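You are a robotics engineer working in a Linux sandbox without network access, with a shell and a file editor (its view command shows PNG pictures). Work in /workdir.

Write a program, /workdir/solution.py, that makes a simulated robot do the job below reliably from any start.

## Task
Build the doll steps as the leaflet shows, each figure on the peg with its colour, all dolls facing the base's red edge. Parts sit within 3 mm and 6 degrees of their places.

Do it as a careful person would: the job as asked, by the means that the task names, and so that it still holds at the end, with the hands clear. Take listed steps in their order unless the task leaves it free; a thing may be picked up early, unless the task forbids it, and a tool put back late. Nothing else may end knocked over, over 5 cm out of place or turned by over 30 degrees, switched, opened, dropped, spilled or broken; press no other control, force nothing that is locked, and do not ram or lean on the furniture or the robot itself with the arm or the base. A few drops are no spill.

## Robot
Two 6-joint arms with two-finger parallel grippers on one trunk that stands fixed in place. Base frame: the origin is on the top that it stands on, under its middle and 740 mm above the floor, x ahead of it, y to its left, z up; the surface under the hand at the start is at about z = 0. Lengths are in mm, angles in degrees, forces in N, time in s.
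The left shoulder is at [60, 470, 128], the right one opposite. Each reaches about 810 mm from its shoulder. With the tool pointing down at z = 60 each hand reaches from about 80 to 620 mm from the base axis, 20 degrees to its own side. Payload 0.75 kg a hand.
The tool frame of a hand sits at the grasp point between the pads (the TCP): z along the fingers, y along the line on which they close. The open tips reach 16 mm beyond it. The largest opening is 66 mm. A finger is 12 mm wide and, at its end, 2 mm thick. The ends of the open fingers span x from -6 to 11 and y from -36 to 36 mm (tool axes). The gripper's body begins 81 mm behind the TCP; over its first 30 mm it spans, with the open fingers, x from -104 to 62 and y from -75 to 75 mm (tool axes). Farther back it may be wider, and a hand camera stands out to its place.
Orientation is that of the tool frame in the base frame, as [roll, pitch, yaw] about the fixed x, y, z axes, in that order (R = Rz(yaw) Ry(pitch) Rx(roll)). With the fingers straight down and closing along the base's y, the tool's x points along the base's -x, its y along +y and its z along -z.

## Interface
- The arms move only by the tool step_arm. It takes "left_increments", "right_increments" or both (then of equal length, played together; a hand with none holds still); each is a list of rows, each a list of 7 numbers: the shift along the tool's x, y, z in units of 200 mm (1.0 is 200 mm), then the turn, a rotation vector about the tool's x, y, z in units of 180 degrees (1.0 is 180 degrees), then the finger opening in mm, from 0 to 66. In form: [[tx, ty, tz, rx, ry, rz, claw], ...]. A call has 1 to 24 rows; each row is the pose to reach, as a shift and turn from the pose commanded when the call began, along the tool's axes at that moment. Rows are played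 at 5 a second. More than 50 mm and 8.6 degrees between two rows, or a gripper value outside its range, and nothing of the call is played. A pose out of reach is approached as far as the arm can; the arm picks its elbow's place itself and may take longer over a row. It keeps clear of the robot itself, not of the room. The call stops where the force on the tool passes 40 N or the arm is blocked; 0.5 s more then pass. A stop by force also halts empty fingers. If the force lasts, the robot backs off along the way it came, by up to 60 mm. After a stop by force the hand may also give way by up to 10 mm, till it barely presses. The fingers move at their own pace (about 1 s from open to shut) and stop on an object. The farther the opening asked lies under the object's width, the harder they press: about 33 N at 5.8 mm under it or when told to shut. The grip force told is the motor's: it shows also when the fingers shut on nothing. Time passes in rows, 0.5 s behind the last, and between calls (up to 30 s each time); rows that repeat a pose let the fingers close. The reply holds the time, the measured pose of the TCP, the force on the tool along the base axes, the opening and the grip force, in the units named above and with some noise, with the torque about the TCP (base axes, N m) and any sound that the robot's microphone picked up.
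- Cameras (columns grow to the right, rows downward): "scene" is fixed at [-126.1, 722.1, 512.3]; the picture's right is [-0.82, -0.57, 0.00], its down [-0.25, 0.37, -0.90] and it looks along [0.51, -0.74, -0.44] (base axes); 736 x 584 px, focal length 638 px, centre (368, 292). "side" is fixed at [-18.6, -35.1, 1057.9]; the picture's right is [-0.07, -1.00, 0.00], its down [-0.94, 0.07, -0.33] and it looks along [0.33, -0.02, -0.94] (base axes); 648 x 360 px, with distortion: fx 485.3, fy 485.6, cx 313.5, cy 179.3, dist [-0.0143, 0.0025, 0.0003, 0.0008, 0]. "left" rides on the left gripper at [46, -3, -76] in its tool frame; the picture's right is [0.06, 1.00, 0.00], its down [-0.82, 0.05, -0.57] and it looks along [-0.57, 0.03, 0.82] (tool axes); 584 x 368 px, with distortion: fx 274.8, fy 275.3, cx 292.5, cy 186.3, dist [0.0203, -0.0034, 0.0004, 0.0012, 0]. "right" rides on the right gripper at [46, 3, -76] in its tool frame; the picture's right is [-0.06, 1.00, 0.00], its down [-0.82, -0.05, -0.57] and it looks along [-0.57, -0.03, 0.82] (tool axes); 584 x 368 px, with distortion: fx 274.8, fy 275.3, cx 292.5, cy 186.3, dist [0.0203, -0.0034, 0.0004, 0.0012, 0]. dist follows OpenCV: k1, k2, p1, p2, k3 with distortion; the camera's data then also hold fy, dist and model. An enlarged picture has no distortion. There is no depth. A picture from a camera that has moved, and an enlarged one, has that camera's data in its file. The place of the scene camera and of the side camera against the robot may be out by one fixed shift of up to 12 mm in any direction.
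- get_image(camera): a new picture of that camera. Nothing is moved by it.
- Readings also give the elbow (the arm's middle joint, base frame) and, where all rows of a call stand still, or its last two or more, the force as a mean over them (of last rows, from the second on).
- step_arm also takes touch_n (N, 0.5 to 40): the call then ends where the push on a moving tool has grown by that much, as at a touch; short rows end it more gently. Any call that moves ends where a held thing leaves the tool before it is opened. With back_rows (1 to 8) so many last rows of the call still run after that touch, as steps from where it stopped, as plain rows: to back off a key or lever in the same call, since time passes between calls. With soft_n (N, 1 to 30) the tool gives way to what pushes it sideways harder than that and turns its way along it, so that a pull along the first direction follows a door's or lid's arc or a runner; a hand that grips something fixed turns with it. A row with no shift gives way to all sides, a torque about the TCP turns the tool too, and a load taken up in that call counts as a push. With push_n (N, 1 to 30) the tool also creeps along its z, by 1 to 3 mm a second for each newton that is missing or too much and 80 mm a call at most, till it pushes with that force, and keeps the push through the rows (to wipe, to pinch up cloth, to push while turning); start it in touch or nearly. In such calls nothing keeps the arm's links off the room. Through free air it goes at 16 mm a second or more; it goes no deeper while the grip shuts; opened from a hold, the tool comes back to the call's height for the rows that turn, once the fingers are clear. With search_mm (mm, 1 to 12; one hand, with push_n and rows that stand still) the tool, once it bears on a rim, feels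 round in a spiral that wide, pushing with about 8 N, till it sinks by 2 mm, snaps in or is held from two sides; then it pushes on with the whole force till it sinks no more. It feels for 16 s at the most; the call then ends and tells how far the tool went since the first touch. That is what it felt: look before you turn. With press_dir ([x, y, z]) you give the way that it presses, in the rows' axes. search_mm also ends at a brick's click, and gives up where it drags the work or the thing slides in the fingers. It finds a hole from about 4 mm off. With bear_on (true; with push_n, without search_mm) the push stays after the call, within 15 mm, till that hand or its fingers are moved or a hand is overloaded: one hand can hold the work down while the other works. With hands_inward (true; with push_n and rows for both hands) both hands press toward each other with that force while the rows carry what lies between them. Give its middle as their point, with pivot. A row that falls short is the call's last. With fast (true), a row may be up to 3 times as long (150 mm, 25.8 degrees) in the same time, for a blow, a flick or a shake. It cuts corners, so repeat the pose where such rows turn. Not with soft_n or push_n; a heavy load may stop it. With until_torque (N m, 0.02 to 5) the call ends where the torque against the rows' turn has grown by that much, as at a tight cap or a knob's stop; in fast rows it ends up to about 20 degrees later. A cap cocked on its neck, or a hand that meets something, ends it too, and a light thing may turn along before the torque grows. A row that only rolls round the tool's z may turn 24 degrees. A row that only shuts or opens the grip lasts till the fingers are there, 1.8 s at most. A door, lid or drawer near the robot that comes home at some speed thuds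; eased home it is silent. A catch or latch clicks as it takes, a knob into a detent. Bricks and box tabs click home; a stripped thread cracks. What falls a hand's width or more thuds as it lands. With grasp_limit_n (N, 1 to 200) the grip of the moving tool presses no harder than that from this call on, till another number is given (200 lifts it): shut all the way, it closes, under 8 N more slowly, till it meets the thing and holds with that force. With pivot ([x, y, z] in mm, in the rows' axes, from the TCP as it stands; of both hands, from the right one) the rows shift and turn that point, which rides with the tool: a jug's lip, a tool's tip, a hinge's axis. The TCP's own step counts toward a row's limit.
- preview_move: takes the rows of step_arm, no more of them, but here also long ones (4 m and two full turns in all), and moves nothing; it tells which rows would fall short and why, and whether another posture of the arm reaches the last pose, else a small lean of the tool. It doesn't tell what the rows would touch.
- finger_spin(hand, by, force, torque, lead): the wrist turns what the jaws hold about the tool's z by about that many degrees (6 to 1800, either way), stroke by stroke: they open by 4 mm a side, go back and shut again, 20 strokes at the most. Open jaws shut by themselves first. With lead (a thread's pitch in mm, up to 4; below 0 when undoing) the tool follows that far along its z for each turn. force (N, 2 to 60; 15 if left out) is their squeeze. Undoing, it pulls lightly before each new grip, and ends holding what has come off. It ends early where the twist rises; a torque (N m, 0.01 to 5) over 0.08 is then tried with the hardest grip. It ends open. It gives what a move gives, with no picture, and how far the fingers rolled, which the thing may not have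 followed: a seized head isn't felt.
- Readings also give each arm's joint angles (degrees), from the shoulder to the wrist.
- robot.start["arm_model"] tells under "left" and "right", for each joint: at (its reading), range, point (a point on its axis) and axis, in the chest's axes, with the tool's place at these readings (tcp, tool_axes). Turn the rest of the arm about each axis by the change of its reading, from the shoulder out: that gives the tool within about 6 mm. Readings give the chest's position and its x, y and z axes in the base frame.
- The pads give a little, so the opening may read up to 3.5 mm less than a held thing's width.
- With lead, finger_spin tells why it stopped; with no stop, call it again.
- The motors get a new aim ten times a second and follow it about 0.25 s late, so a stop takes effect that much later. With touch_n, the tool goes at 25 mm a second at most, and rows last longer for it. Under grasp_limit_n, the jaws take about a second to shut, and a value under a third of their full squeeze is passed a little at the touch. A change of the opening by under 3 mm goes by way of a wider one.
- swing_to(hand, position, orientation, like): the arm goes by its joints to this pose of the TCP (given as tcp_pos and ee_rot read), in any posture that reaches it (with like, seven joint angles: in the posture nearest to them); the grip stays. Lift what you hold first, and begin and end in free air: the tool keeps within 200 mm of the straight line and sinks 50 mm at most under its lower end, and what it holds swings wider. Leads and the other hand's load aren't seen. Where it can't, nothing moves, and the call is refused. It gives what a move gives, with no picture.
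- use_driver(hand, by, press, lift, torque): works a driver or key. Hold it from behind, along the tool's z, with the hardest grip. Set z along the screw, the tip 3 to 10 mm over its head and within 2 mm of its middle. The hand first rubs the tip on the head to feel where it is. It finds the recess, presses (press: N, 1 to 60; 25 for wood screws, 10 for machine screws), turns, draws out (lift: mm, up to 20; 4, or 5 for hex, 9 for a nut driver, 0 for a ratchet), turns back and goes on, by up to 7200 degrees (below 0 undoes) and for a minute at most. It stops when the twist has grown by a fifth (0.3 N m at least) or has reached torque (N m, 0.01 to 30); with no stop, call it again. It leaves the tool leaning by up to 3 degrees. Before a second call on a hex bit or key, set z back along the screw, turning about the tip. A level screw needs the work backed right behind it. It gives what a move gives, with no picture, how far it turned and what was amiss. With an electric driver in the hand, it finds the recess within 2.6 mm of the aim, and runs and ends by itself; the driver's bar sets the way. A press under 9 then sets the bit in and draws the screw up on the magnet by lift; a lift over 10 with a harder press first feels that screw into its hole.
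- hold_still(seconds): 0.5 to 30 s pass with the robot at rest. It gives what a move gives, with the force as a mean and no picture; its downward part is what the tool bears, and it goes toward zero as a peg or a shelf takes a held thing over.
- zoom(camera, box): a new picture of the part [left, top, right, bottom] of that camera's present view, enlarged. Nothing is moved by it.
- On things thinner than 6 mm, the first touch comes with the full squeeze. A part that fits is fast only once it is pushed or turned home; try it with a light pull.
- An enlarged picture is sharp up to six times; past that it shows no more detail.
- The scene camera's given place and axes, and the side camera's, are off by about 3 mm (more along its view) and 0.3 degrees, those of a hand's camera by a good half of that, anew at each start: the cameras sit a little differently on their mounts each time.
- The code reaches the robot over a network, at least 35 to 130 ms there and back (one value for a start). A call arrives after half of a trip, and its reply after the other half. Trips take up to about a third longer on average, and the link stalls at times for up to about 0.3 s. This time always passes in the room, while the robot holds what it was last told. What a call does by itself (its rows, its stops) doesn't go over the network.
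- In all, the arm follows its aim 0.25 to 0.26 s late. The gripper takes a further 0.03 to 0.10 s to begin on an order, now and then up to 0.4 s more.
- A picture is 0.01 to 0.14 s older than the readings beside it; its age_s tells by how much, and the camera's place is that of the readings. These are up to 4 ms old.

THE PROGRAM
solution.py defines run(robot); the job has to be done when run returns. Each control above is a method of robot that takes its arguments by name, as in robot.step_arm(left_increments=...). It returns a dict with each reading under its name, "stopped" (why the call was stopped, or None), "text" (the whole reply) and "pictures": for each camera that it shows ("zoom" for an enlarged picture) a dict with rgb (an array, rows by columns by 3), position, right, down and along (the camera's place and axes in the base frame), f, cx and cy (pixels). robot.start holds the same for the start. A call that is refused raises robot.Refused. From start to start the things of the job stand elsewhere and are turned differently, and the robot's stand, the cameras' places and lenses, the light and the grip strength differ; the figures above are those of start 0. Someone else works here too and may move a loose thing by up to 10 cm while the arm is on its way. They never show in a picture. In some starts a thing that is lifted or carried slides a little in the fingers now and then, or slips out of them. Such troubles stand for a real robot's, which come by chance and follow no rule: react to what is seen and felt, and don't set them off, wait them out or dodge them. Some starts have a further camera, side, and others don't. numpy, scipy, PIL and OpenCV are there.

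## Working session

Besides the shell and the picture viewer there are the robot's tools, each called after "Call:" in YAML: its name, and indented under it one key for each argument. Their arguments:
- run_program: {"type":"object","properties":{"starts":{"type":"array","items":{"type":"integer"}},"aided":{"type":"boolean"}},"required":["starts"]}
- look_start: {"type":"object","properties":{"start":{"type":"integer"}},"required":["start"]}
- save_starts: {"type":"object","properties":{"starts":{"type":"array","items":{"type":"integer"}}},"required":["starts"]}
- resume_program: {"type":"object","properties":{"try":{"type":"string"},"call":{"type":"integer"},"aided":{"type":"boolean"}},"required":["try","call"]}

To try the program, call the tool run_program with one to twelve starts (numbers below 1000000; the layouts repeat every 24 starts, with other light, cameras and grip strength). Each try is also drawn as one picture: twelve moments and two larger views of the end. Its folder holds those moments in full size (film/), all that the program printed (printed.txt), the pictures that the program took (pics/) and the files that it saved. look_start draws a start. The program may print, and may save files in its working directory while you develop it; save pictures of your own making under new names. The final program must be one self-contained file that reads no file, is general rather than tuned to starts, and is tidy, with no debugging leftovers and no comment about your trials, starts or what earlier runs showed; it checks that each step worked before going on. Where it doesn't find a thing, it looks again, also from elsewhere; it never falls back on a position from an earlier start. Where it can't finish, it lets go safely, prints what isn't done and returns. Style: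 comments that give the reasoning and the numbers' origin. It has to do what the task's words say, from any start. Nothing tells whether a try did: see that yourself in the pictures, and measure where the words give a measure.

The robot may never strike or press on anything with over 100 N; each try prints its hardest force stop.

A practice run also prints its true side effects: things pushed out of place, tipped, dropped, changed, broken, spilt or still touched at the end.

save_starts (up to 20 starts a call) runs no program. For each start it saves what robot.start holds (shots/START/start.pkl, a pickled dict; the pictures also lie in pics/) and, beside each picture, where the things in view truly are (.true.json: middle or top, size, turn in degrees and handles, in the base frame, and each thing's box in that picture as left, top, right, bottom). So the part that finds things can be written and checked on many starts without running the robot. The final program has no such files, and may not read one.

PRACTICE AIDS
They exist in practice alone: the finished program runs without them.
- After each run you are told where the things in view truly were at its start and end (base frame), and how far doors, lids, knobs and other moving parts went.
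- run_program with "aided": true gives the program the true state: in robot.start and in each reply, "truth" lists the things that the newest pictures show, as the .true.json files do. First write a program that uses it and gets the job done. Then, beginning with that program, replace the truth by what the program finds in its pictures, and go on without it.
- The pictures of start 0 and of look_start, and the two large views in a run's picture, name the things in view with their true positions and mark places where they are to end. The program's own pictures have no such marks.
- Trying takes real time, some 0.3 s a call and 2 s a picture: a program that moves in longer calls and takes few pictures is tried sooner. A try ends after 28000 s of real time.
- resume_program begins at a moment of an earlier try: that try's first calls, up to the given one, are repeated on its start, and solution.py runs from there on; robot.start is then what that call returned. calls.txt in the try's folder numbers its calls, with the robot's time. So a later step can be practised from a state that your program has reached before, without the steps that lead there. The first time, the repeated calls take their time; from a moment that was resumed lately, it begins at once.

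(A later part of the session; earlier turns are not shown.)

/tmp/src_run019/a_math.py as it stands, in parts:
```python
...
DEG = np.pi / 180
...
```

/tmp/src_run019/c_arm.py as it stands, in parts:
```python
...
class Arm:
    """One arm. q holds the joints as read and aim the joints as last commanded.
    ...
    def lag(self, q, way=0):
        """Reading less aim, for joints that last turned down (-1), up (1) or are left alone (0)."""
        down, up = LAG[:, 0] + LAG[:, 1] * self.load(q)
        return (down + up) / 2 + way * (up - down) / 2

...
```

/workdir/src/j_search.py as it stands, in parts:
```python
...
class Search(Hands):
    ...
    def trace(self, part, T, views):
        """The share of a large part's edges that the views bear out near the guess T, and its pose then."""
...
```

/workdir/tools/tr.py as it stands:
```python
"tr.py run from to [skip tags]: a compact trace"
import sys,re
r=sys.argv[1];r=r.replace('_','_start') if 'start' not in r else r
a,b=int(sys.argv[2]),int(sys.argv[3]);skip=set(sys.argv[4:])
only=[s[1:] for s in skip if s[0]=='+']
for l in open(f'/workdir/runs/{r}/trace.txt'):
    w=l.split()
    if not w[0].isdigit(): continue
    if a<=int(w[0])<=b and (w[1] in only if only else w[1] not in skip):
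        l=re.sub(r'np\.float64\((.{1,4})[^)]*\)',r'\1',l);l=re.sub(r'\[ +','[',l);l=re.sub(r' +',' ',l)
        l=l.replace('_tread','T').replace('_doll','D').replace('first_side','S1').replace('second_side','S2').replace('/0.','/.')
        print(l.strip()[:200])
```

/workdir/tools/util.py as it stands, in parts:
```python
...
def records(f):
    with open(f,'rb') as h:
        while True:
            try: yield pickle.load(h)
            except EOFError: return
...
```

```bash
cd /workdir; grep -n "BLOCKED\|TROUBLE" runs/019_start52/trace.txt | cut -c1-150; python3 tools/tr.py 019_52 700 1010 SHORT | cut -c1-170 | sed -n 1,150p
```

```text
326: 836 BLOCKED 
358: 880 BLOCKED 
391: 927 BLOCKED 
421: 971 BLOCKED 
423: 974 TROUBLE second side the second side does not go in
1452:3362 TROUBLE blue doll the blue doll is not where it was
700 face left -75 [50, 210, 1.0]
710 fit #89 rl 0.82 tray:133/.67 S1:218/.88 yellowT:8/1.00 base:482/.85
710 err first side [1.13 -0.37 37.57 1.02 0.37 -0.08]
714 line right [-0.7 -0.77 -2.86] [0.14 -0.04 0.6 -0.36 -0.37 0.42] [1.2 2.3 1.8]
717 fit #90 rl 0.81 tray:139/.83 S1:268/.87 arch:23/.00 base:344/.83
717 err first side [-0.69 -1.11 12.54 -0.12 0.25 -0.21]
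717 settle 0 [-1.55 -0.85 -1.04 -1.16] -2.00
719 settle 1 [-0.32 0.3 -0.65 0.5 ] -5.10
721 settle 2 [-0.63 -3.34 -0.94 -3.16] -2.30
722 settle 3 [0.3 0.17 0.13 0.27] -2.40
726 settle 4 [0.14 0.15 0.22 0.11] -2.60
727 settle 5 [0.82 1.97 1.07 1.81] 0.50
729 settle 6 [-0.66 0.57 -0.65 0.57] 0.50
730 settle 7 [-0.75 0.28 -0.68 0.23] -0.60
734 fit #91 rl 0.82 tray:136/.81 S1:257/.88 arch:15/.00 base:335/.84
734 err first side [-0.61 0.7 13.61 0.63 0.36 -0.04]
734 settle 0 [-0.43 0.16 -0.34 0.1 ] -0.90
738 entered [-0. -0.39 3.6 -0.14 0.04 0.03] [-0.8 -4.6 0.6]
741 line right [0.22 0.33 0.35] [-0.02 -0.06 0.07 -0.01 -0.19 -0.01] [0.9 0.5 9.1]
745 fit #92 rl 0.83 tray:141/.81 S1:195/.90 arch:23/.00 base:314/.88
745 err first side [0.06 0.7 -0.18 0.18 -0.42 -0.29]
751 line right [-0.25 0.21 -1.92] [0.03 0.16 0.06 -0.03 -0.1 -0.03] [2. 9.8 -0.5]
755 fit #93 lr 0.88 tray:147/.90 S1:200/.88 greenT:35/.89 redT:26/.92 arch:32/.97 base:230/.90
755 check first side [-0.22 0.71 0. 0.34 0.18 -0.23] 0.00
755 check second side [101.74 -140.95 -11.85 0. 0. -58. ] 0.00
755 take second side right [0. 15. 55. -115.23 115.23 22.4 ] 0.00
762 fit #94 r 0.89 tray:271/.92 S2:129/.90
764 line right [0.35 -0.15 0.04] [0.06 0.11 -0.15 -0.27 0.22 -0.08] [0. 0.1 1.5]
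764 settle 0 [0.36 -0.14] 0.00
766 line right [-0.18 -0.96 -0.9 ] [0.08 -0.01 0.27 -0.53 -0.13 0.33] [0.4 1.3 2.8]
768 fit #95 r 0.88 tray:174/.94 S2:172/.86
768 settle 0 [-0.59 -1.11] -1.10
770 settle 1 [-0. -0.95] -1.30
770 at grasp [0.57 -1.01 1.2 0.14 -0.17 -0.15]
773 width 8.20
776 line right [-0.63 -0.45 -2.07] [0.03 0.12 0.21 -0.07 -0.08 0.13] [0.6 0.4 -3.7]
778 fit #96 r 0.89 tray:264/.91 S2:74/.93
784 face left -75 [50, 210, 1.0]
793 fit #97 rl 0.90 tray:186/.96 S2:232/.77 base:291/.99
793 err second side [-0.91 -0.71 32.63 -0.17 0.01 0.55]
796 line right [1.44 -0.99 -1.32] [-0.11 0.26 -0.27 -0.2 0.28 -0.11] [1.2 0.7 1.7]
799 fit #98 rl 0.87 tray:134/.93 S2:256/.81 base:207/.95
799 err second side [2.23 -1.57 14.37 -0.44 -0.35 -0.01]
799 settle 0 [0.88 -2.73 0.89 -2.75] -0.10
801 settle 1 [1.69 1.01 1.88 0.88] -4.60
802 settle 2 [-3.74 -2.65 -3.57 -2.77] -4.10
803 settle 3 [-0.66 0.29 -0.54 0.21] -1.80
804 settle 4 [1.59 -2.01 1.64 -2.04] -2.00
806 settle 5 [1.21 0.8 1.23 0.78] 1.00
807 settle 6 [-0.35 0.05 -0.21 -0.04] 0.90
810 fit #99 rl 0.87 tray:136/.95 S2:265/.80 base:144/.99
810 err second side [-0.54 0.36 14.22 0.41 -0.11 0.35]
810 settle 0 [-0.55 -0.48 -1.41 0.04] -0.30
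811 settle 1 [0.08 0.16 -0.28 0.38] 1.40
815 fit #100 rl 0.77 tray:132/.95 S2:272/.58 base:172/.98
815 fit #101 rl 0.78 tray:130/.95 S2:272/.60 base:174/.98
816 fit #102 rl 0.77 tray:130/.92 S2:271/.60 base:174/.98
816 err second side [-0.68 2.35 15.93 -0.58 -0.43 0.99]
816 settle 0 [2.44 2.33 0.07 3.76] 1.40
818 settle 1 [-1.32 0.85 0.13 -0.05] -2.90
820 settle 2 [0.76 -0.25 1.2 -0.52] 1.10
821 settle 3 [0.46 0.95 1.07 0.57] 1.00
822 settle 4 [-0.47 -0.19 -0.53 -0.16] -4.10
823 settle 5 [1.31 -1.07 1.14 -0.97] -0.40
825 settle 6 [1.8 0.07 1.85 0.04] 0.20
826 settle 7 [-0.23 -1.85 -0.7 -1.57] -3.30
827 settle 8 [-0.11 -0.09 -0.63 0.23] -0.20
830 entered [0.06 1.32 7.42 0.37 -0.15 0.28] [-2.1 -2.2 3.6]
833 line right [1.53 2.1 7.97] [0.03 -0.45 -0.5 -0.07 -0.03 -0.13] [-1.8 -1.9 10.8]
836 fit #103 rl 0.84 tray:136/.93 S2:225/.75 base:93/1.00
836 err second side [0.81 1.97 7.7 -0.53 -0.72 -0.37]
836 BLOCKED
839 line right [0.04 0.44 -0.81] [-0.03 0.39 -0.64 0.17 0.66 -0.24] [0.2 -0.2 -3.3]
841 line right [-1.03 -1.17 -5.2 ] [-0.04 0.28 0.36 0.15 -0.04 -0.1 ] [1.7 1.2 0. ]
844 fit #104 rl 0.78 tray:140/.94 S2:266/.63 base:141/.96
844 err second side [-0.62 -1.97 10.04 -1.13 0.34 0.31]
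844 settle 0 [-0.74 -1.08 -1.49 -0.63] -4.50
846 settle 1 [-0.99 -1.37 0.05 -2.01] -6.50
847 settle 2 [-1.95 -0.77 -1.6 -0.99] -0.90
848 settle 3 [0.26 0.3 -0.23 0.6 ] 0.70
850 settle 4 [-0.77 -0.16 -0.69 -0.22] 0.10
851 settle 5 [-0.72 -0.31 -0.77 -0.29] -0.10
852 settle 6 [0.01 -0.48 0.17 -0.58] -1.50
855 fit #105 rl 0.80 tray:135/.93 S2:267/.66 base:147/.98
855 err second side [0.43 -0.28 13.59 -0.18 -0.08 -0.16]
855 settle 0 [-0.17 -0.57 0.21 -0.81] -0.90
857 settle 1 [-0.93 -0.24 -0.65 -0.41] -3.10
858 settle 2 [0.19 0.22 0.31 0.14] 0.20
861 fit #106 rl 0.77 tray:132/.94 S2:250/.58 base:162/.98
862 fit #107 rl 0.77 tray:131/.95 S2:256/.57 base:162/.98
862 fit #108 rl 0.77 tray:131/.95 S2:254/.57 base:160/.98
862 err second side [0.59 1.38 14.2 -0.54 -0.31 0.24]
862 settle 0 [1.86 1.1 1.31 1.44] -0.30
864 settle 1 [-1.49 -0.4 -1.6 -0.33] 3.80
865 settle 2 [-0.71 -0.39 -0.65 -0.43] -0.40
867 settle 3 [-0.49 -0.27 -0.44 -0.31] -0.30
868 settle 4 [-0.22 0.72 -0.23 0.73] 1.60
869 settle 5 [-1.02 -1.33 -1.05 -1.31] -3.00
870 settle 6 [0.31 -0.39 0.24 -0.34] -1.40
874 entered [-0.54 -1.21 4.06 0.09 -0.63 0.41] [-1.7 -3.2 0.1]
877 line right [-0.58 1.27 1.87] [0.13 -0.14 -0.03 -0.04 -0.14 -0.45] [-3. -4. 2.5]
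880 fit #109 rl 0.86 tray:148/.91 S2:197/.82 base:123/.94
880 err second side [-0.06 1.13 2.33 1.83 -0.92 0.58]
880 BLOCKED
883 line right [-1.05 -0.94 -3.75] [0.01 0.19 0.25 0.05 0.05 -0.2 ] [0.2 0.1 -3.2]
885 line right [-0.61 -1.82 -2.84] [-0.04 0.09 0.24 -0.12 0.23 0.19] [-1.4 -1.3 0.3]
888 fit #110 rl 0.87 tray:139/.95 S2:266/.81 base:158/.97
888 err second side [-0.26 -2.18 13.73 -0.01 0.44 -0.23]
888 settle 0 [-2.36 -2.37 -1.84 -2.72] -0.80
889 settle 1 [2.2 1.69 2.11 1.72] -1.40
890 settle 2 [-0.56 -1.62 -0.81 -1.47] -3.70
892 settle 3 [-0.69 -1.45 -0.3 -1.69] -1.50
893 settle 4 [-0.79 0.17 -0.32 -0.12] -0.70
894 settle 5 [0.12 0.81 0.59 0.52] 0.60
896 settle 6 [0.82 -0.15 -0.24 0.51] -0.70
897 settle 7 [0.07 0.41 -0. 0.46] -0.80
900 fit #111 rl 0.87 tray:134/.95 S2:259/.82 base:187/.94
900 err second side [-0.18 1.29 14.43 1.03 0.31 -0.09]
900 settle 0 [-0.46 0.27 -0.25 0.14] -0.10
902 settle 1 [0.68 -1.43 0.85 -1.54] -1.10
903 settle 2 [2.25 0.5 2.18 0.54] -0.00
904 settle 3 [0.97 0.11 0.6 0.34] -0.50
905 settle 4 [-1.49 1.08 -0.9 0.72] -0.40
907 settle 5 [0.29 -1.28 -0.3 -0.92] -0.70
909 settle 6 [0.46 -0.1 0.33 -0.03] 0.80
912 fit #112 rl 0.83 tray:133/.92 S2:249/.76 base:164/.92
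912 err second side [0.38 1.01 14.33 -0.52 -0.2 0.18]
912 settle 0 [1.35 0.86 0.94 1.12] -0.20
914 settle 1 [0.13 -0.44 -0.12 -0.29] -3.10
915 settle 2 [-0.73 -0.89 -0.91 -0.78] -1.70
916 settle 3 [0.47 0.59 0.46 0.59] 0.40
917 settle 4 [0.34 0.23 0.28 0.26] 0.70
920 entered [0.55 0.72 8.4 -0.12 -0.13 0.06] [-2.2 -2.3 4.1]
924 line right [2.09 1.97 9.17] [-0. -0.49 -0.67 -0.14 0.16 0.09] [0.2 1.5 13. ]
927 fit #113 rl 0.86 tray:137/.93 S2:256/.78 base:142/.99
927 err second side [1.37 3.13 8.9 0.55 -0.69 -0.59]
927 BLOCKED
930 line right [-0.74 -0.16 -2.73] [0.03 0.25 -0.01 0.06 0.17 -0.19] [1.4 0.8 -3.4]
932 line right [-1.07 -0.49 -2.67] [0.1 0.02 0.44 -0.17 -0.29 -0.09] [0.7 0.8 1.8]
935 fit #114 rl 0.87 tray:141/.94 S2:255/.80 base:157/.97
935 err second side [-0.56 -1.52 13.26 -0.18 -0.22 0.13]
935 settle 0 [-1.59 -1.64 -1.93 -1.44] -1.20
936 settle 1 [0.08 0.22 -0.05 0.3 ] -2.90
938 settle 2 [0.66 -0.17 0.44 -0.03] -2.90
939 settle 3 [0.1 -0.92 -0.31 -0.67] -3.10
940 settle 4 [0.32 -0.65 -0.19 -0.34] -0.30
941 settle 5 [-0.14 -0.6 0.67 -1.11] 0.60
942 settle 6 [0.57 0.25 0.81 0.11] 1.30
944 settle 7 [-0.59 -0.16 -0.55 -0.18] -1.10
946 fit #115 rl 0.88 tray:137/.93 S2:255/.84 base:154/.97
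```

```bash
cd /workdir; python3 - <<'EOF'
import glob,re,collections
import numpy as np
C=collections.Counter();B=collections.Counter()
for f in sorted(glob.glob('runs/01[89]_*/trace.txt')):
    name=None;out=[]
    for l in open(f):
        w=l.split()
        if len(w)<2: continue
        if w[1]=='err': name=l[l.index('err')+4:l.index('[')].strip();last=l[l.index('['):].strip()
        if w[1]=='entered': C[name.split()[-1]]+=1
        if w[1]=='BLOCKED':
            B[name.split()[-1]]+=1;out.append((w[0],name,re.sub(' +',' ',last)))
    for o in out: print(f[5:16],*o)
print(C,B)
EOF
python3 - <<'EOF'
import sys;sys.path[:0]=['/workdir/tools']
from util import *
from c_arm import *
class R: start={}
a=Arm.__new__(Arm);a.shoulder=np.array([60,-470.,128])
for run in sorted(glob.glob('/workdir/runs/019_*')):
    X=[]
    for name,aims,q,force,way,held in records(run+'/plays.pkl'):
        if len(aims)>=8 and np.max(abs(aims[0]-aims[-1]))>15*DEG and len(aims)<24: X.append(abs(q-aims[-1]-a.lag(q))/DEG)
    X=np.array(X);print(run[-7:],len(X),np.percentile(X,90,axis=0),np.percentile(X,99,axis=0),X.max(0))
EOF
```

```text
018_start10 727 first side [-1.83 5.9 15.98 -0.1 0.54 -0.02]
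018_start10 802 first side [-1.71 3.23 15.71 -0.21 0.88 0.66]
018_start10 855 first side [-1.56 4.49 15.8 0.11 0.47 0.67]
018_start10 899 first side [-1.3 4.96 15.74 0.15 -0.12 0.07]
018_start10 1033 first side [ 0.61 3.86 3.98 3.4 -0.62 0.17]
018_start10 1077 first side [-0.08 3.72 4.23 3.62 -0.44 0.26]
018_start10 1119 first side [-0.41 3.32 5.6 1.9 -0.87 0.11]
018_start13 411 first side [ 0.08 2.75 7.58 0.46 -0.61 -0.53]
018_start13 461 first side [ 0.55 0.27 3.81 2.6 -0.89 -0.65]
018_start13 841 arch [ 0.61 0.5 3.58 0.17 -1.54 0.19]
018_start13 865 arch [ 0.77 0.37 3.63 0.17 -1.45 0.17]
018_start17 757 arch [ 1.8 -0.95 6.92 -0.84 0.09 -0.1 ]
018_start21 443 first side [-0.47 0.64 3.8 2.9 -0.38 -0.14]
018_start21 823 arch [ 0.35 -1.54 3.89 -0.87 -1.8 -0.47]
019_start49 1213 pot [ 6.46 -4.07 7.76 2.67 -1.18 -0.17]
019_start52 836 second side [ 0.81 1.97 7.7 -0.53 -0.72 -0.37]
019_start52 880 second side [-0.06 1.13 2.33 1.83 -0.92 0.58]
019_start52 927 second side [ 1.37 3.13 8.9 0.55 -0.69 -0.59]
019_start52 971 second side [ 0.86 3.96 8.65 0.79 -0.35 -0.57]
019_start53 609 first side [-0.15 1.52 4.15 2.98 -0.56 -0.07]
019_start53 654 first side [-0.59 0.65 2.77 1.96 -0.14 0.5 ]
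019_start53 804 second side [ 0.48 4.81 4.38 3.28 -0.3 -0.33]
019_start53 840 second side [ 1.55 3.08 8.53 0.01 -0.42 0.01]
019_start57 486 first side [-0.59 1.61 8.61 0.05 -0.05 -0.25]
019_start58 860 first side [ 0.84 3.41 3.83 3.05 -0.65 -0.6 ]
019_start58 1560 arch [ 0.46 -0.8 3.38 -0.15 -2. -0.36]
Counter({'doll': 144, 'side': 57, 'tread': 49, 'arch': 21, 'pot': 18}) Counter({'side': 20, 'arch': 5, 'pot': 1})
start48 92 [0.26 0.8  0.57 0.34 0.35 0.42] [0.5  0.94 0.66 0.45 0.51 0.56] [0.55 1.   0.71 0.55 0.79 0.63]
start49 93 [0.31 0.9  0.75 0.74 0.63 0.58] [0.81 2.12 1.43 1.76 1.99 1.  ] [2.23 2.34 1.62 2.01 3.11 1.01]
start52 121 [0.28 0.87 0.75 0.46 0.46 0.54] [0.51 1.17 1.31 0.84 0.91 0.96] [0.7  1.48 1.79 0.91 0.97 0.97]
start53 73 [0.26 0.93 0.7  0.44 0.5  0.46] [0.63 1.16 1.59 0.8  1.03 0.87] [1.09 1.23 2.11 1.04 1.19 1.16]
start54 41 [0.34 0.91 0.68 0.36 0.44 0.48] [0.54 1.46 1.38 0.54 0.84 0.72] [0.56 1.5  1.61 0.64 1.   0.83]
start57 80 [0.44 0.88 0.8  0.36 0.5  0.6 ] [0.71 1.21 1.14 0.59 0.7  0.86] [0.74 1.35 1.18 0.7  0.71 0.91]
start58 123 [0.39 0.96 0.93 0.46 0.55 0.71] [0.98 1.32 1.98 1.91 1.36 2.43] [ 8.82 16.87 28.1  21.67  6.35 57.16]
start64 88 [0.36 0.91 0.85 0.35 0.51 0.52] [0.76 1.31 1.03 0.52 0.67 0.93] [1.09 1.35 1.04 0.52 0.7  0.97]
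start66 74 [0.31 0.83 0.81 0.41 0.48 0.5 ] [0.55 1.1  1.01 0.58 0.6  0.72] [0.93 1.24 1.03 0.67 0.61 0.85]
start71 77 [0.36 0.94 0.84 0.4  0.58 0.68] [0.59 1.14 1.5  0.84 0.76 1.01] [0.76 1.33 1.78 0.9  0.78 1.08]
```

```bash
cd /workdir; python3 - <<'EOF'
import glob,re,collections
import numpy as np
np.set_printoptions(precision=2,suppress=True,linewidth=200)
def vec(l): return np.array(l[l.index('[')+1:l.index(']')].split(),float)
rows=[]
for f in sorted(glob.glob('runs/01[6789]_*/trace.txt')):
    L=[l for l in open(f) if len(l.split())>1 and l.split()[1] in('err','entered','BLOCKED','check','settle')]
    for i,l in enumerate(L):
        if l.split()[1]=='entered':
            p=[x for x in L[:i] if x.split()[1]=='err'][-1]
            if 'side' not in p or i+2>=len(L): continue
            nxt=L[i+1];b='BLOCKED' in L[i+2]
            if vec(p)[2]>20: continue
            rows.append((b,f[5:16],p.split()[2],vec(p),vec(l),vec(nxt),vec(L[i+2]) if 'check' in L[i+2] else None))
for r in sorted(rows,key=lambda r:(r[0],r[4][1])):
    print('B' if r[0] else ' ',r[1],r[2][:3],'entered',r[4][[0,1,2,3,5]],'after',r[5][[0,1,2,3]],'' if r[6] is None else r[6][:2])
EOF
```

```text
  018_start8/ fir entered [ 0.86 -1.25  1.34 -1.03 -0.15] after [0.1  0.19 1.57 0.56] [ 1.61 -0.62]
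  019_start58 fir entered [ 0.38 -1.1   3.13 -0.16 -0.16] after [ 0.65  0.46 -0.18  0.21] [0.23 0.94]
  018_start10 fir entered [ 0.44 -0.69  3.59 -0.31  0.03] after [-0.54  0.54  0.21  0.32] [ 295.55 -101.18]
  018_start3/ fir entered [ 0.93 -0.62  1.91 -0.64 -0.24] after [ 0.73  0.52 -0.09 -0.22] [-0.21  0.57]
  019_start66 fir entered [-0.23 -0.61  3.98 -0.32 -0.22] after [-0.17 -0.38 -0.76  0.43] [-0.09  0.5 ]
  019_start64 fir entered [ 0.56 -0.57  3.03 -0.49 -0.07] after [0.4  0.54 1.53 0.06] [0.26 0.54]
  019_start57 fir entered [ 1.35 -0.56  2.81 -0.32 -0.38] after [ 0.49  0.51 -0.3   0.06] [-0.24  0.64]
  018_start8/ fir entered [ 0.35 -0.52  4.68 -0.27 -0.09] after [ 0.49 -0.2   0.2   0.62] [-0.04 -0.28]
  018_start8/ sec entered [-0.   -0.51  2.72 -0.16 -0.03] after [ 0.44  0.61 -0.37  0.14] [0.24 0.54]
  019_start48 fir entered [ 0.25 -0.42  2.5  -0.3  -0.03] after [ 0.24  0.29 -0.38  0.2 ] [-0.39  0.46]
  019_start52 fir entered [-0.   -0.39  3.6  -0.14  0.03] after [ 0.06  0.7  -0.18  0.18] [-0.22  0.71]
  019_start49 fir entered [ 0.66 -0.37  3.34 -0.59 -0.24] after [ 0.06  0.25 -0.2   0.02] [-0.26  0.27]
  018_start10 fir entered [-0.04 -0.32  2.85 -0.15  0.02] after [-0.12 -0.04 -0.24  0.34] [-0.05  0.37]
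  018_start10 sec entered [ 0.33 -0.32  3.92 -0.24  0.04] after [ 0.33  0.75 -0.34 -0.1 ] [0.31 0.69]
  019_start53 fir entered [-0.01 -0.24  6.42 -0.47  0.1 ] after [-0.23  0.85  0.04  0.41] [-0.43  0.74]
  018_start10 fir entered [-0.66 -0.1   4.08 -0.21  0.23] after [0.68 0.67 0.14 0.6 ] [0.09 1.02]
  019_start64 sec entered [ 0.1  -0.04  3.45 -0.39  0.1 ] after [ 0.59  1.1   1.87 -0.01] [0.92 0.99]
  019_start49 sec entered [-0.07 -0.03  4.63 -0.03  0.24] after [ 0.43 -0.13 -0.21  0.19] [0.02 0.09]
  019_start52 sec entered [ 0.2  -0.03  4.59 -0.23 -0.06] after [-0.17  0.61  0.21  0.02] [ 102.68 -139.37]
  019_start71 fir entered [ 1.11  0.03  3.11 -0.39 -0.39] after [ 0.55  1.04 -0.45 -0.16] [-0.07  0.72]
  018_start13 sec entered [-0.9   0.04  9.23 -0.12  0.11] after [ 0.42  0.48 -0.17  0.1 ] [0.42 0.22]
  019_start71 sec entered [-0.01  0.05  2.8   0.06  0.06] after [ 0.1   0.34 -0.28  0.04] [ 0.13 -0.08]
  019_start66 sec entered [ 0.16  0.06  4.72 -0.14  0.16] after [-0.06  0.4  -0.35 -0.05] [-0.17  0.41]
  018_start12 fir entered [-0.6   0.11  5.13  0.08 -0.01] after [ 0.03  0.02 -0.23  0.03] [-0.82  0.04]
  018_start13 fir entered [-0.35  0.21  4.95 -0.09  0.02] after [ 0.22 -1.07  0.89  0.77] [ 0.03 -0.24]
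  019_start57 sec entered [ 0.2   0.21  4.39 -0.46  0.03] after [ 0.2   0.17  0.45 -0.  ] [-0.15 -0.07]
  018_start17 fir entered [ 0.77  0.23  3.01 -0.12 -0.01] after [ 0.06 -0.71  0.44 -0.37] [-0.58 -0.57]
  018_start17 sec entered [ 0.36  0.32  5.23 -0.13  0.01] after [ 0.63  0.35 -0.21 -0.01] [0.36 0.33]
  018_start10 fir entered [-0.79  0.37  4.5  -0.    0.19] after [0.15 1.56 0.45 0.4 ] [-0.01  1.16]
  018_start12 sec entered [ 0.33  0.48  5.06 -0.03 -0.16] after [ 0.71  0.24 -0.22  0.05] [0.78 0.15]
  019_start53 sec entered [ 0.42  0.61  3.2  -0.05  0.03] after [-0.05  0.99 -0.11  0.07] [-0.    0.58]
  019_start48 sec entered [ 0.15  0.63  5.72 -0.03 -0.12] after [ 0.14  0.41  0.73 -0.73] [0.49 0.68]
  019_start52 sec entered [0.26 0.66 5.54 0.1  0.06] after [ 0.17  0.56 -0.32  0.07] [0.14 0.42]
  018_start3/ sec entered [ 0.42  0.97  4.89 -0.03  0.07] after [-0.07  0.39 -0.19  0.05] [0.07 0.39]
  018_start21 sec entered [0.68 0.98 8.53 0.43 0.09] after [0.31 0.4  0.26 0.14] [0.24 0.34]
  018_start21 fir entered [-0.34  1.15  6.17  0.12 -0.22] after [-0.23  0.25 -0.11  0.11] [-0.48  0.48]
  019_start58 sec entered [0.53 1.5  2.63 0.71 0.19] after [ 1.16  0.82 -0.2  -0.11] [0.77 0.59]
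B 019_start52 sec entered [-0.54 -1.21  4.06  0.09  0.41] after [-0.06  1.13  2.33  1.83] 
B 018_start13 fir entered [ 0.68 -0.12  7.53  0.04 -0.14] after [0.55 0.27 3.81 2.6 ] 
B 018_start13 fir entered [ 0.01  0.16  7.34 -0.    0.31] after [0.08 2.75 7.58 0.46] 
B 018_start10 fir entered [-0.57  0.33  8.56  0.32 -0.05] after [-0.08  3.72  4.23  3.62] 
B 019_start53 fir entered [-0.26  0.65  7.12 -0.08 -0.21] after [-0.15  1.52  4.15  2.98] 
B 019_start52 sec entered [ 0.36  0.68  8.97  0.14 -0.08] after [0.86 3.96 8.65 0.79] 
B 019_start52 sec entered [ 0.55  0.72  8.4  -0.12  0.06] after [1.37 3.13 8.9  0.55] 
B 019_start53 fir entered [-0.35  0.75  7.17 -0.    0.03] after [-0.59  0.65  2.77  1.96] 
B 019_start57 fir entered [-0.75  1.08  8.3   0.24 -0.26] after [-0.59  1.61  8.61  0.05] 
B 018_start10 fir entered [-1.09  1.1   6.96  0.54  0.21] after [-0.41  3.32  5.6   1.9 ] 
B 019_start58 fir entered [-0.64  1.1   5.08  0.4  -0.1 ] after [0.84 3.41 3.83 3.05] 
B 018_start21 fir entered [-0.17  1.14  7.42  0.3  -0.14] after [-0.47  0.64  3.8   2.9 ] 
B 019_start52 sec entered [0.06 1.32 7.42 0.37 0.28] after [ 0.81  1.97  7.7  -0.53] 
B 019_start53 sec entered [1.32 1.78 8.49 0.6  0.1 ] after [1.55 3.08 8.53 0.01] 
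B 018_start10 fir entered [-1.39  2.29 15.25  1.11  0.07] after [-1.83  5.9  15.98 -0.1 ] 
B 018_start10 fir entered [-0.15  2.3   8.1   0.91  0.42] after [0.61 3.86 3.98 3.4 ] 
B 018_start10 fir entered [-1.02  2.47 15.77  0.64 -0.07] after [-1.3   4.96 15.74  0.15] 
B 018_start10 fir entered [-0.82  2.8  15.71  1.6   0.25] after [-1.71  3.23 15.71 -0.21] 
B 019_start53 sec entered [ 0.22  2.82  6.65  0.85 -0.09] after [0.48 4.81 4.38 3.28] 
B 018_start10 fir entered [-0.84  3.17 15.32  1.08  0.17] after [-1.56  4.49 15.8   0.11] 
```

```bash
cd /workdir; python3 tools/tr.py 019_58 1930 2180 settle line | cut -c1-200 | head -70; grep -n "fall\|short" runs/019_start58/trace.txt | grep -v TROUBLE | cut -c1-100 | head
```

```text
1936 fit #227 rl 0.73 tray:166/.82 greenT:49/.73 yellowT:213/.77 redT:813/.80 arch:274/.39 S1:14/.50 redD:162/.83
1936 err red doll [0. -0.51 0.36 -0.31 -0.01 -0.2 ]
1947 fit #228 lr 0.76 tray:141/.81 greenT:12/.58 yellowT:22/.77 redT:501/.90 arch:275/.46 base:6/.67 S1:7/.71 S2:14/.93 redD:126/.86
1949 fit #229 r 0.84 tray:147/.77 redT:562/.91 arch:115/.57 S1:14/.71 redD:132/.89
1949 facing red doll -0.49 6.35 0.52
1949 check red doll [0.01 -0.82 0.34 0. -0. -0.72] 1.50
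1950 face right -60 [30, 230, 0.91]
1957 fit #230 r 0.83 tray:71/.94
1958 face right -120 [30, 230, 0.91]
1963 fit #231 r 0.61 tray:83/.69
1963 found orange doll [323.68 -459.41 11.83] 98.00 1.02 0.63
1964 face right -105 [45, 140, 1.0]
1967 fit #232 r 0.84 tray:6/1.00 orangeD:84/.93
1968 fit #233 r 0.72 orangeD:199/.75
1968 facing orange doll -177.32 2.85 0.26
1968 check orange doll [212.63 -410.52 -90.13 -75.93 -77.56 67.89] 1.50
1970 take orange doll right [-0. -7.95 35.23 -89.35 89.35 53.68] 0.00
1983 SHORT right [-0.2 -1.06 -0.91 1.86 1.49 -2.31] [33.33 -26.73 157.26 -50.89 42.07 -84.21] time: 982.3 | left_tcp_pos: [229.5, 151.9, 211.4] | left_ee_rot: [174.1, 62.5, 129.5] | left_contact_force
1984 fit #234 r 0.92 tray:98/1.00 orangeD:71/.93
1985 SHORT right [3.12 -9.29 -1.15 14.04 6.38 -15.09] [31.21 -25.02 157.28 -52.84 39.92 -83.07] time: 983.4 | left_tcp_pos: [229.5, 151.9, 211.4] | left_ee_rot: [174.1, 62.5, 129.5] | left_contact_for
1986 TROUBLE orange doll the right arm fell short of its aim
1994 face right 75 [0, 140, 1.0]
2000 fit #235 r 0.77 tray:167/.75 orangeD:85/.92
2001 fit #236 r 0.76 orangeD:203/.80
2001 facing orange doll -9.29 8.40 0.49
2001 face right 120 [30, 230, 0.91]
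2008 fit #237 r 0.72 tray:210/.67 greenT:82/.66 yellowT:47/.53 redT:19/.95 arch:28/.93 base:81/.96 S1:21/.90
2008 face right 0 [30, 230, 0.91]
2015 fit #238 r 0.76 tray:125/.82
2015 found orange doll [323.6 -458.84 11.99] 96.86 0.82 0.53
2016 face right 45 [0, 140, 1.0]
2019 fit #239 r 0.80 tray:237/.78 orangeD:75/.97
2020 fit #240 r 0.79 orangeD:191/.82
2020 facing orange doll 170.10 7.80 0.49
2020 check orange doll [212.29 -411.06 -90.02 -75.79 -77.02 66.02] 1.50
2022 take orange doll right [-0. -7.95 35.23 -89.35 89.35 53.68] 0.00
2028 SHORT right [-0.51 -0.55 -0.46 1.21 0.46 -1.4 ] [34.03 -25.29 157.07 -51.4 42.37 -81.26] time: 1019.2 | left_tcp_pos: [194.7, 188.0, 234.3] | left_ee_rot: [174.0, 62.4, 129.5] | left_contact_forc
2029 fit #241 r 0.91 tray:102/1.00 orangeD:73/.92
2030 SHORT right [3.71 -7.83 -1.27 13.06 6.16 -12.04] [31.8 -23.54 157.2 -53.84 39.72 -80.15] time: 1020.3 | left_tcp_pos: [194.7, 188.0, 234.3] | left_ee_rot: [174.0, 62.4, 129.5] | left_contact_forc
2031 TROUBLE orange doll the right arm fell short of its aim
2038 face right 75 [0, 140, 1.0]
2043 fit #242 r 0.77 tray:169/.76 orangeD:83/.89
2044 fit #243 r 0.77 orangeD:203/.80
2044 facing orange doll -9.67 8.41 0.49
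2044 face right 0 [30, 230, 0.91]
2050 fit #244 r 0.77 tray:118/.83
2050 face right -120 [30, 230, 0.91]
2058 fit #245 r 0.61 tray:84/.68
2059 found orange doll [321.66 -460.47 11.83] 98.00 0.84 0.62
2059 face right -105 [45, 140, 1.0]
2063 fit #246 r 0.86 orangeD:89/.96
2064 fit #247 r 0.76 orangeD:202/.80
2064 facing orange doll -177.05 2.87 0.31
2064 check orange doll [212.49 -411.29 -90.45 -75.9 -76.7 67.71] 1.50
2065 take orange doll right [-0. -7.95 35.23 -89.35 89.35 53.68] 0.00
2079 fit #248 r 0.92 tray:102/.99 orangeD:72/.94
2080 SHORT right [5.24 -10.01 -1.2 15.67 7.98 -15.04] [33.21 -25.76 157.23 -50.96 41.39 -83.47] time: 1057.7 | left_tcp_pos: [194.7, 188.3, 234.6] | left_ee_rot: [174.1, 62.4, 129.6] | left_contact_fo
2081 TROUBLE orange doll the right arm fell short of its aim
2087 face right 75 [0, 140, 1.0]
2092 fit #249 r 0.78 tray:168/.78 orangeD:83/.88
2093 fit #250 r 0.77 orangeD:202/.81
2093 facing orange doll -9.17 8.44 0.49
2094 face right 0 [30, 230, 0.91]
2099 fit #251 r 0.79 tray:120/.86
2100 face right -120 [30, 230, 0.91]
2106 fit #252 r 0.61 tray:83/.69
2107 found orange doll [323.69 -460.21 11.83] 98.00 0.85 0.61
2107 face right -105 [45, 140, 1.0]
2112 fit #253 r 0.83 orangeD:87/.92
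2113 fit #254 r 0.72 orangeD:200/.76
223: 624 short (np.float64(5.544619315481597), np.float64(1.2003497903307598))
226: 629 short (np.float64(2.7378606644459946), np.float64(0.8264914620454469))
```

```bash
cd /workdir; python3 tools/tr.py 019_48 1000 1200 settle line SHORT | cut -c1-200 | head -80
```

```text
1001 fit #110 rl 0.87 tray:234/.97 S2:88/.83 greenT:11/1.00 yellowT:38/1.00 redT:757/.97 arch:294/.64 blackD:166/.78
1001 err black doll [-0.67 -0.3 16.56 -0.09 -0.23 -0.09]
1007 fit #111 rl 0.86 tray:226/.95 S2:90/.83 greenT:12/1.00 yellowT:36/1.00 redT:770/.96 arch:296/.60 blackD:163/.80
1007 err black doll [-0.42 -0.29 13.51 0.73 -0.41 -0.27]
1013 entered [-0.46 -0.51 1.81 -0.67 -0.25 -0.24] [-1.6 -2.3 -1.2]
1021 fit #112 rl 0.86 tray:150/.99 S2:106/.87 greenT:9/1.00 yellowT:37/.95 redT:936/.95 arch:263/.56 blackD:171/.80
1021 err black doll [-0.27 0.28 0.28 -0. 0.09 -0.27]
1032 fit #113 lr 0.90 tray:231/.90 S2:28/.93 greenT:23/.78 redT:579/.96 arch:218/.82 blackD:90/.96
1035 fit #114 r 0.88 tray:104/.91 S2:19/.63 redT:582/.96 arch:121/.59 blackD:134/.83
1035 facing black doll -1.51 5.95 0.43
1035 check black doll [-0.35 -0.25 0.2 0. -0. -0.74] 1.50
1035 face right 120 [45, 230, 0.91]
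1041 fit #115 r 0.91 tray:62/.97 base:53/1.00
1042 face right -165 [45, 230, 0.91]
1049 fit #116 r 0.30 tray:10/.60
1049 found pot [146.99 -227.64 17.97] 85.81 0.78 0.70
1050 face right 120 [30, 140, 1.0]
1056 fit #117 r 0.58 tray:50/.94 pot:80/.42
1056 fit #118 r 0.58 tray:50/.90 pot:84/.45
1056 fit #119 r 0.64 tray:49/.94 pot:81/.54
1058 fit #120 r 0.36 pot:190/.38
1059 fit #121 r 0.34 pot:189/.35
1059 fit #122 r 0.37 pot:191/.39
1059 TROUBLE pot the pot is not where it was
1064 face right 105 [30, 140, 1.0]
1068 fit #123 r 0.72 tray:65/.78 S1:37/.78 greenT:30/.70 yellowT:7/1.00 redT:6/1.00 base:35/.83 pot:77/.62
1070 widened 0.46 0.59
1070 fit #124 r 0.59 tray:101/.89 pot:177/.45
1070 fit #125 r 0.60 tray:101/.91 pot:178/.46
1070 fit #126 r 0.60 tray:101/.92 pot:178/.44
1071 face right 135 [45, 230, 0.91]
1077 fit #127 r 0.82 tray:51/.73 greenT:8/1.00 base:61/1.00
1078 face right -135 [30, 230, 0.83]
1084 fit #128 r 0.69 tray:84/.77
1084 found pot [143.49 -224.53 18.7 ] 83.25 0.92 0.70
1085 face right 135 [30, 140, 0.87]
1091 fit #129 r 0.47 tray:77/.86 pot:84/.17
1092 fit #130 r 0.58 tray:76/.93 pot:88/.34
1092 fit #131 r 0.51 tray:76/.92 pot:84/.20
1092 TROUBLE pot the pot is not where it was
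1096 face right 135 [30, 140, 0.87]
1099 fit #132 r 0.52 tray:75/.93 pot:85/.22
1100 fit #133 r 0.60 tray:74/.95 pot:87/.37
1100 fit #134 r 0.53 tray:74/.93 pot:85/.24
1101 face right 120 [45, 230, 0.91]
1106 fit #135 r 0.84 tray:47/.81 greenT:9/.89 base:60/1.00
1107 face right -165 [45, 230, 0.91]
1113 fit #136 r 0.70 tray:57/.82
1114 found pot [144.42 -229.43 19.76] 79.28 0.92 0.72
1114 face right 105 [45, 180, 1.0]
1120 fit #137 r 0.68 tray:64/.95 S1:25/.80 greenT:26/.62 redT:6/1.00 arch:8/.88 base:51/.98 pot:61/.15
1121 fit #138 r 0.71 tray:63/.95 S1:25/.80 greenT:26/.65 redT:6/1.00 arch:8/.88 base:52/.98 pot:62/.26
1121 fit #139 r 0.67 tray:63/.95 S1:25/.80 greenT:26/.65 redT:6/1.00 arch:8/.88 base:51/.96 pot:61/.13
1121 TROUBLE pot the pot is not where it was
1126 face right 105 [45, 180, 1.0]
1129 fit #140 r 0.68 tray:69/.91 S1:25/.84 greenT:29/.59 redT:6/1.00 arch:16/.56 base:50/.98 pot:54/.19
1130 fit #141 r 0.69 tray:69/.91 S1:25/.84 greenT:29/.59 redT:6/1.00 arch:16/.56 base:50/.98 pot:63/.29
1130 fit #142 r 0.66 tray:69/.91 S1:25/.84 greenT:29/.59 redT:6/1.00 arch:16/.56 base:50/.98 pot:61/.13
1131 face right 120 [45, 230, 0.91]
1136 fit #143 r 0.90 tray:47/.96 base:60/1.00
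1137 face right -165 [45, 230, 0.91]
1143 fit #144 r 0.74 tray:59/.86
1144 found pot [143.94 -225.97 17.61] 87.04 0.86 0.72
1144 face right 105 [45, 180, 1.0]
1149 fit #145 r 0.72 tray:63/.97 S1:27/.78 greenT:27/.56 redT:6/1.00 arch:9/.89 base:52/.98 pot:61/.33
1150 fit #146 r 0.74 tray:63/.98 S1:27/.78 greenT:27/.56 arch:9/.89 base:52/.98 pot:64/.42
1150 fit #147 r 0.76 tray:62/.98 S1:28/.79 greenT:27/.56 arch:9/.89 base:52/.98 pot:64/.52
1152 fit #148 r 0.59 tray:95/.94 pot:163/.42
1153 fit #149 r 0.57 tray:94/.93 pot:183/.43
1153 fit #150 r 0.60 tray:94/.95 pot:185/.46
1154 face right 120 [30, 230, 0.83]
1158 fit #151 r 0.91 tray:66/1.00 greenT:8/.75 base:51/1.00
1158 face right -135 [0, 230, 0.83]
1164 fit #152 r 0.85 tray:71/.97
1164 found pot [121.42 -233.57 15.23] 98.57 0.98 0.36
1164 face right -120 [0, 180, 1.0]
1169 fit #153 r 0.71 tray:39/.56 pot:70/.90
1170 fit #154 r 0.73 pot:182/.77
1170 check pot [-36.11 -332.27 -123.63 90.85 -59.35 -47.25] 0.00
1171 take pot right [-0. -10.88 13.93 -50.54 50.54 79.33] 5.35
```

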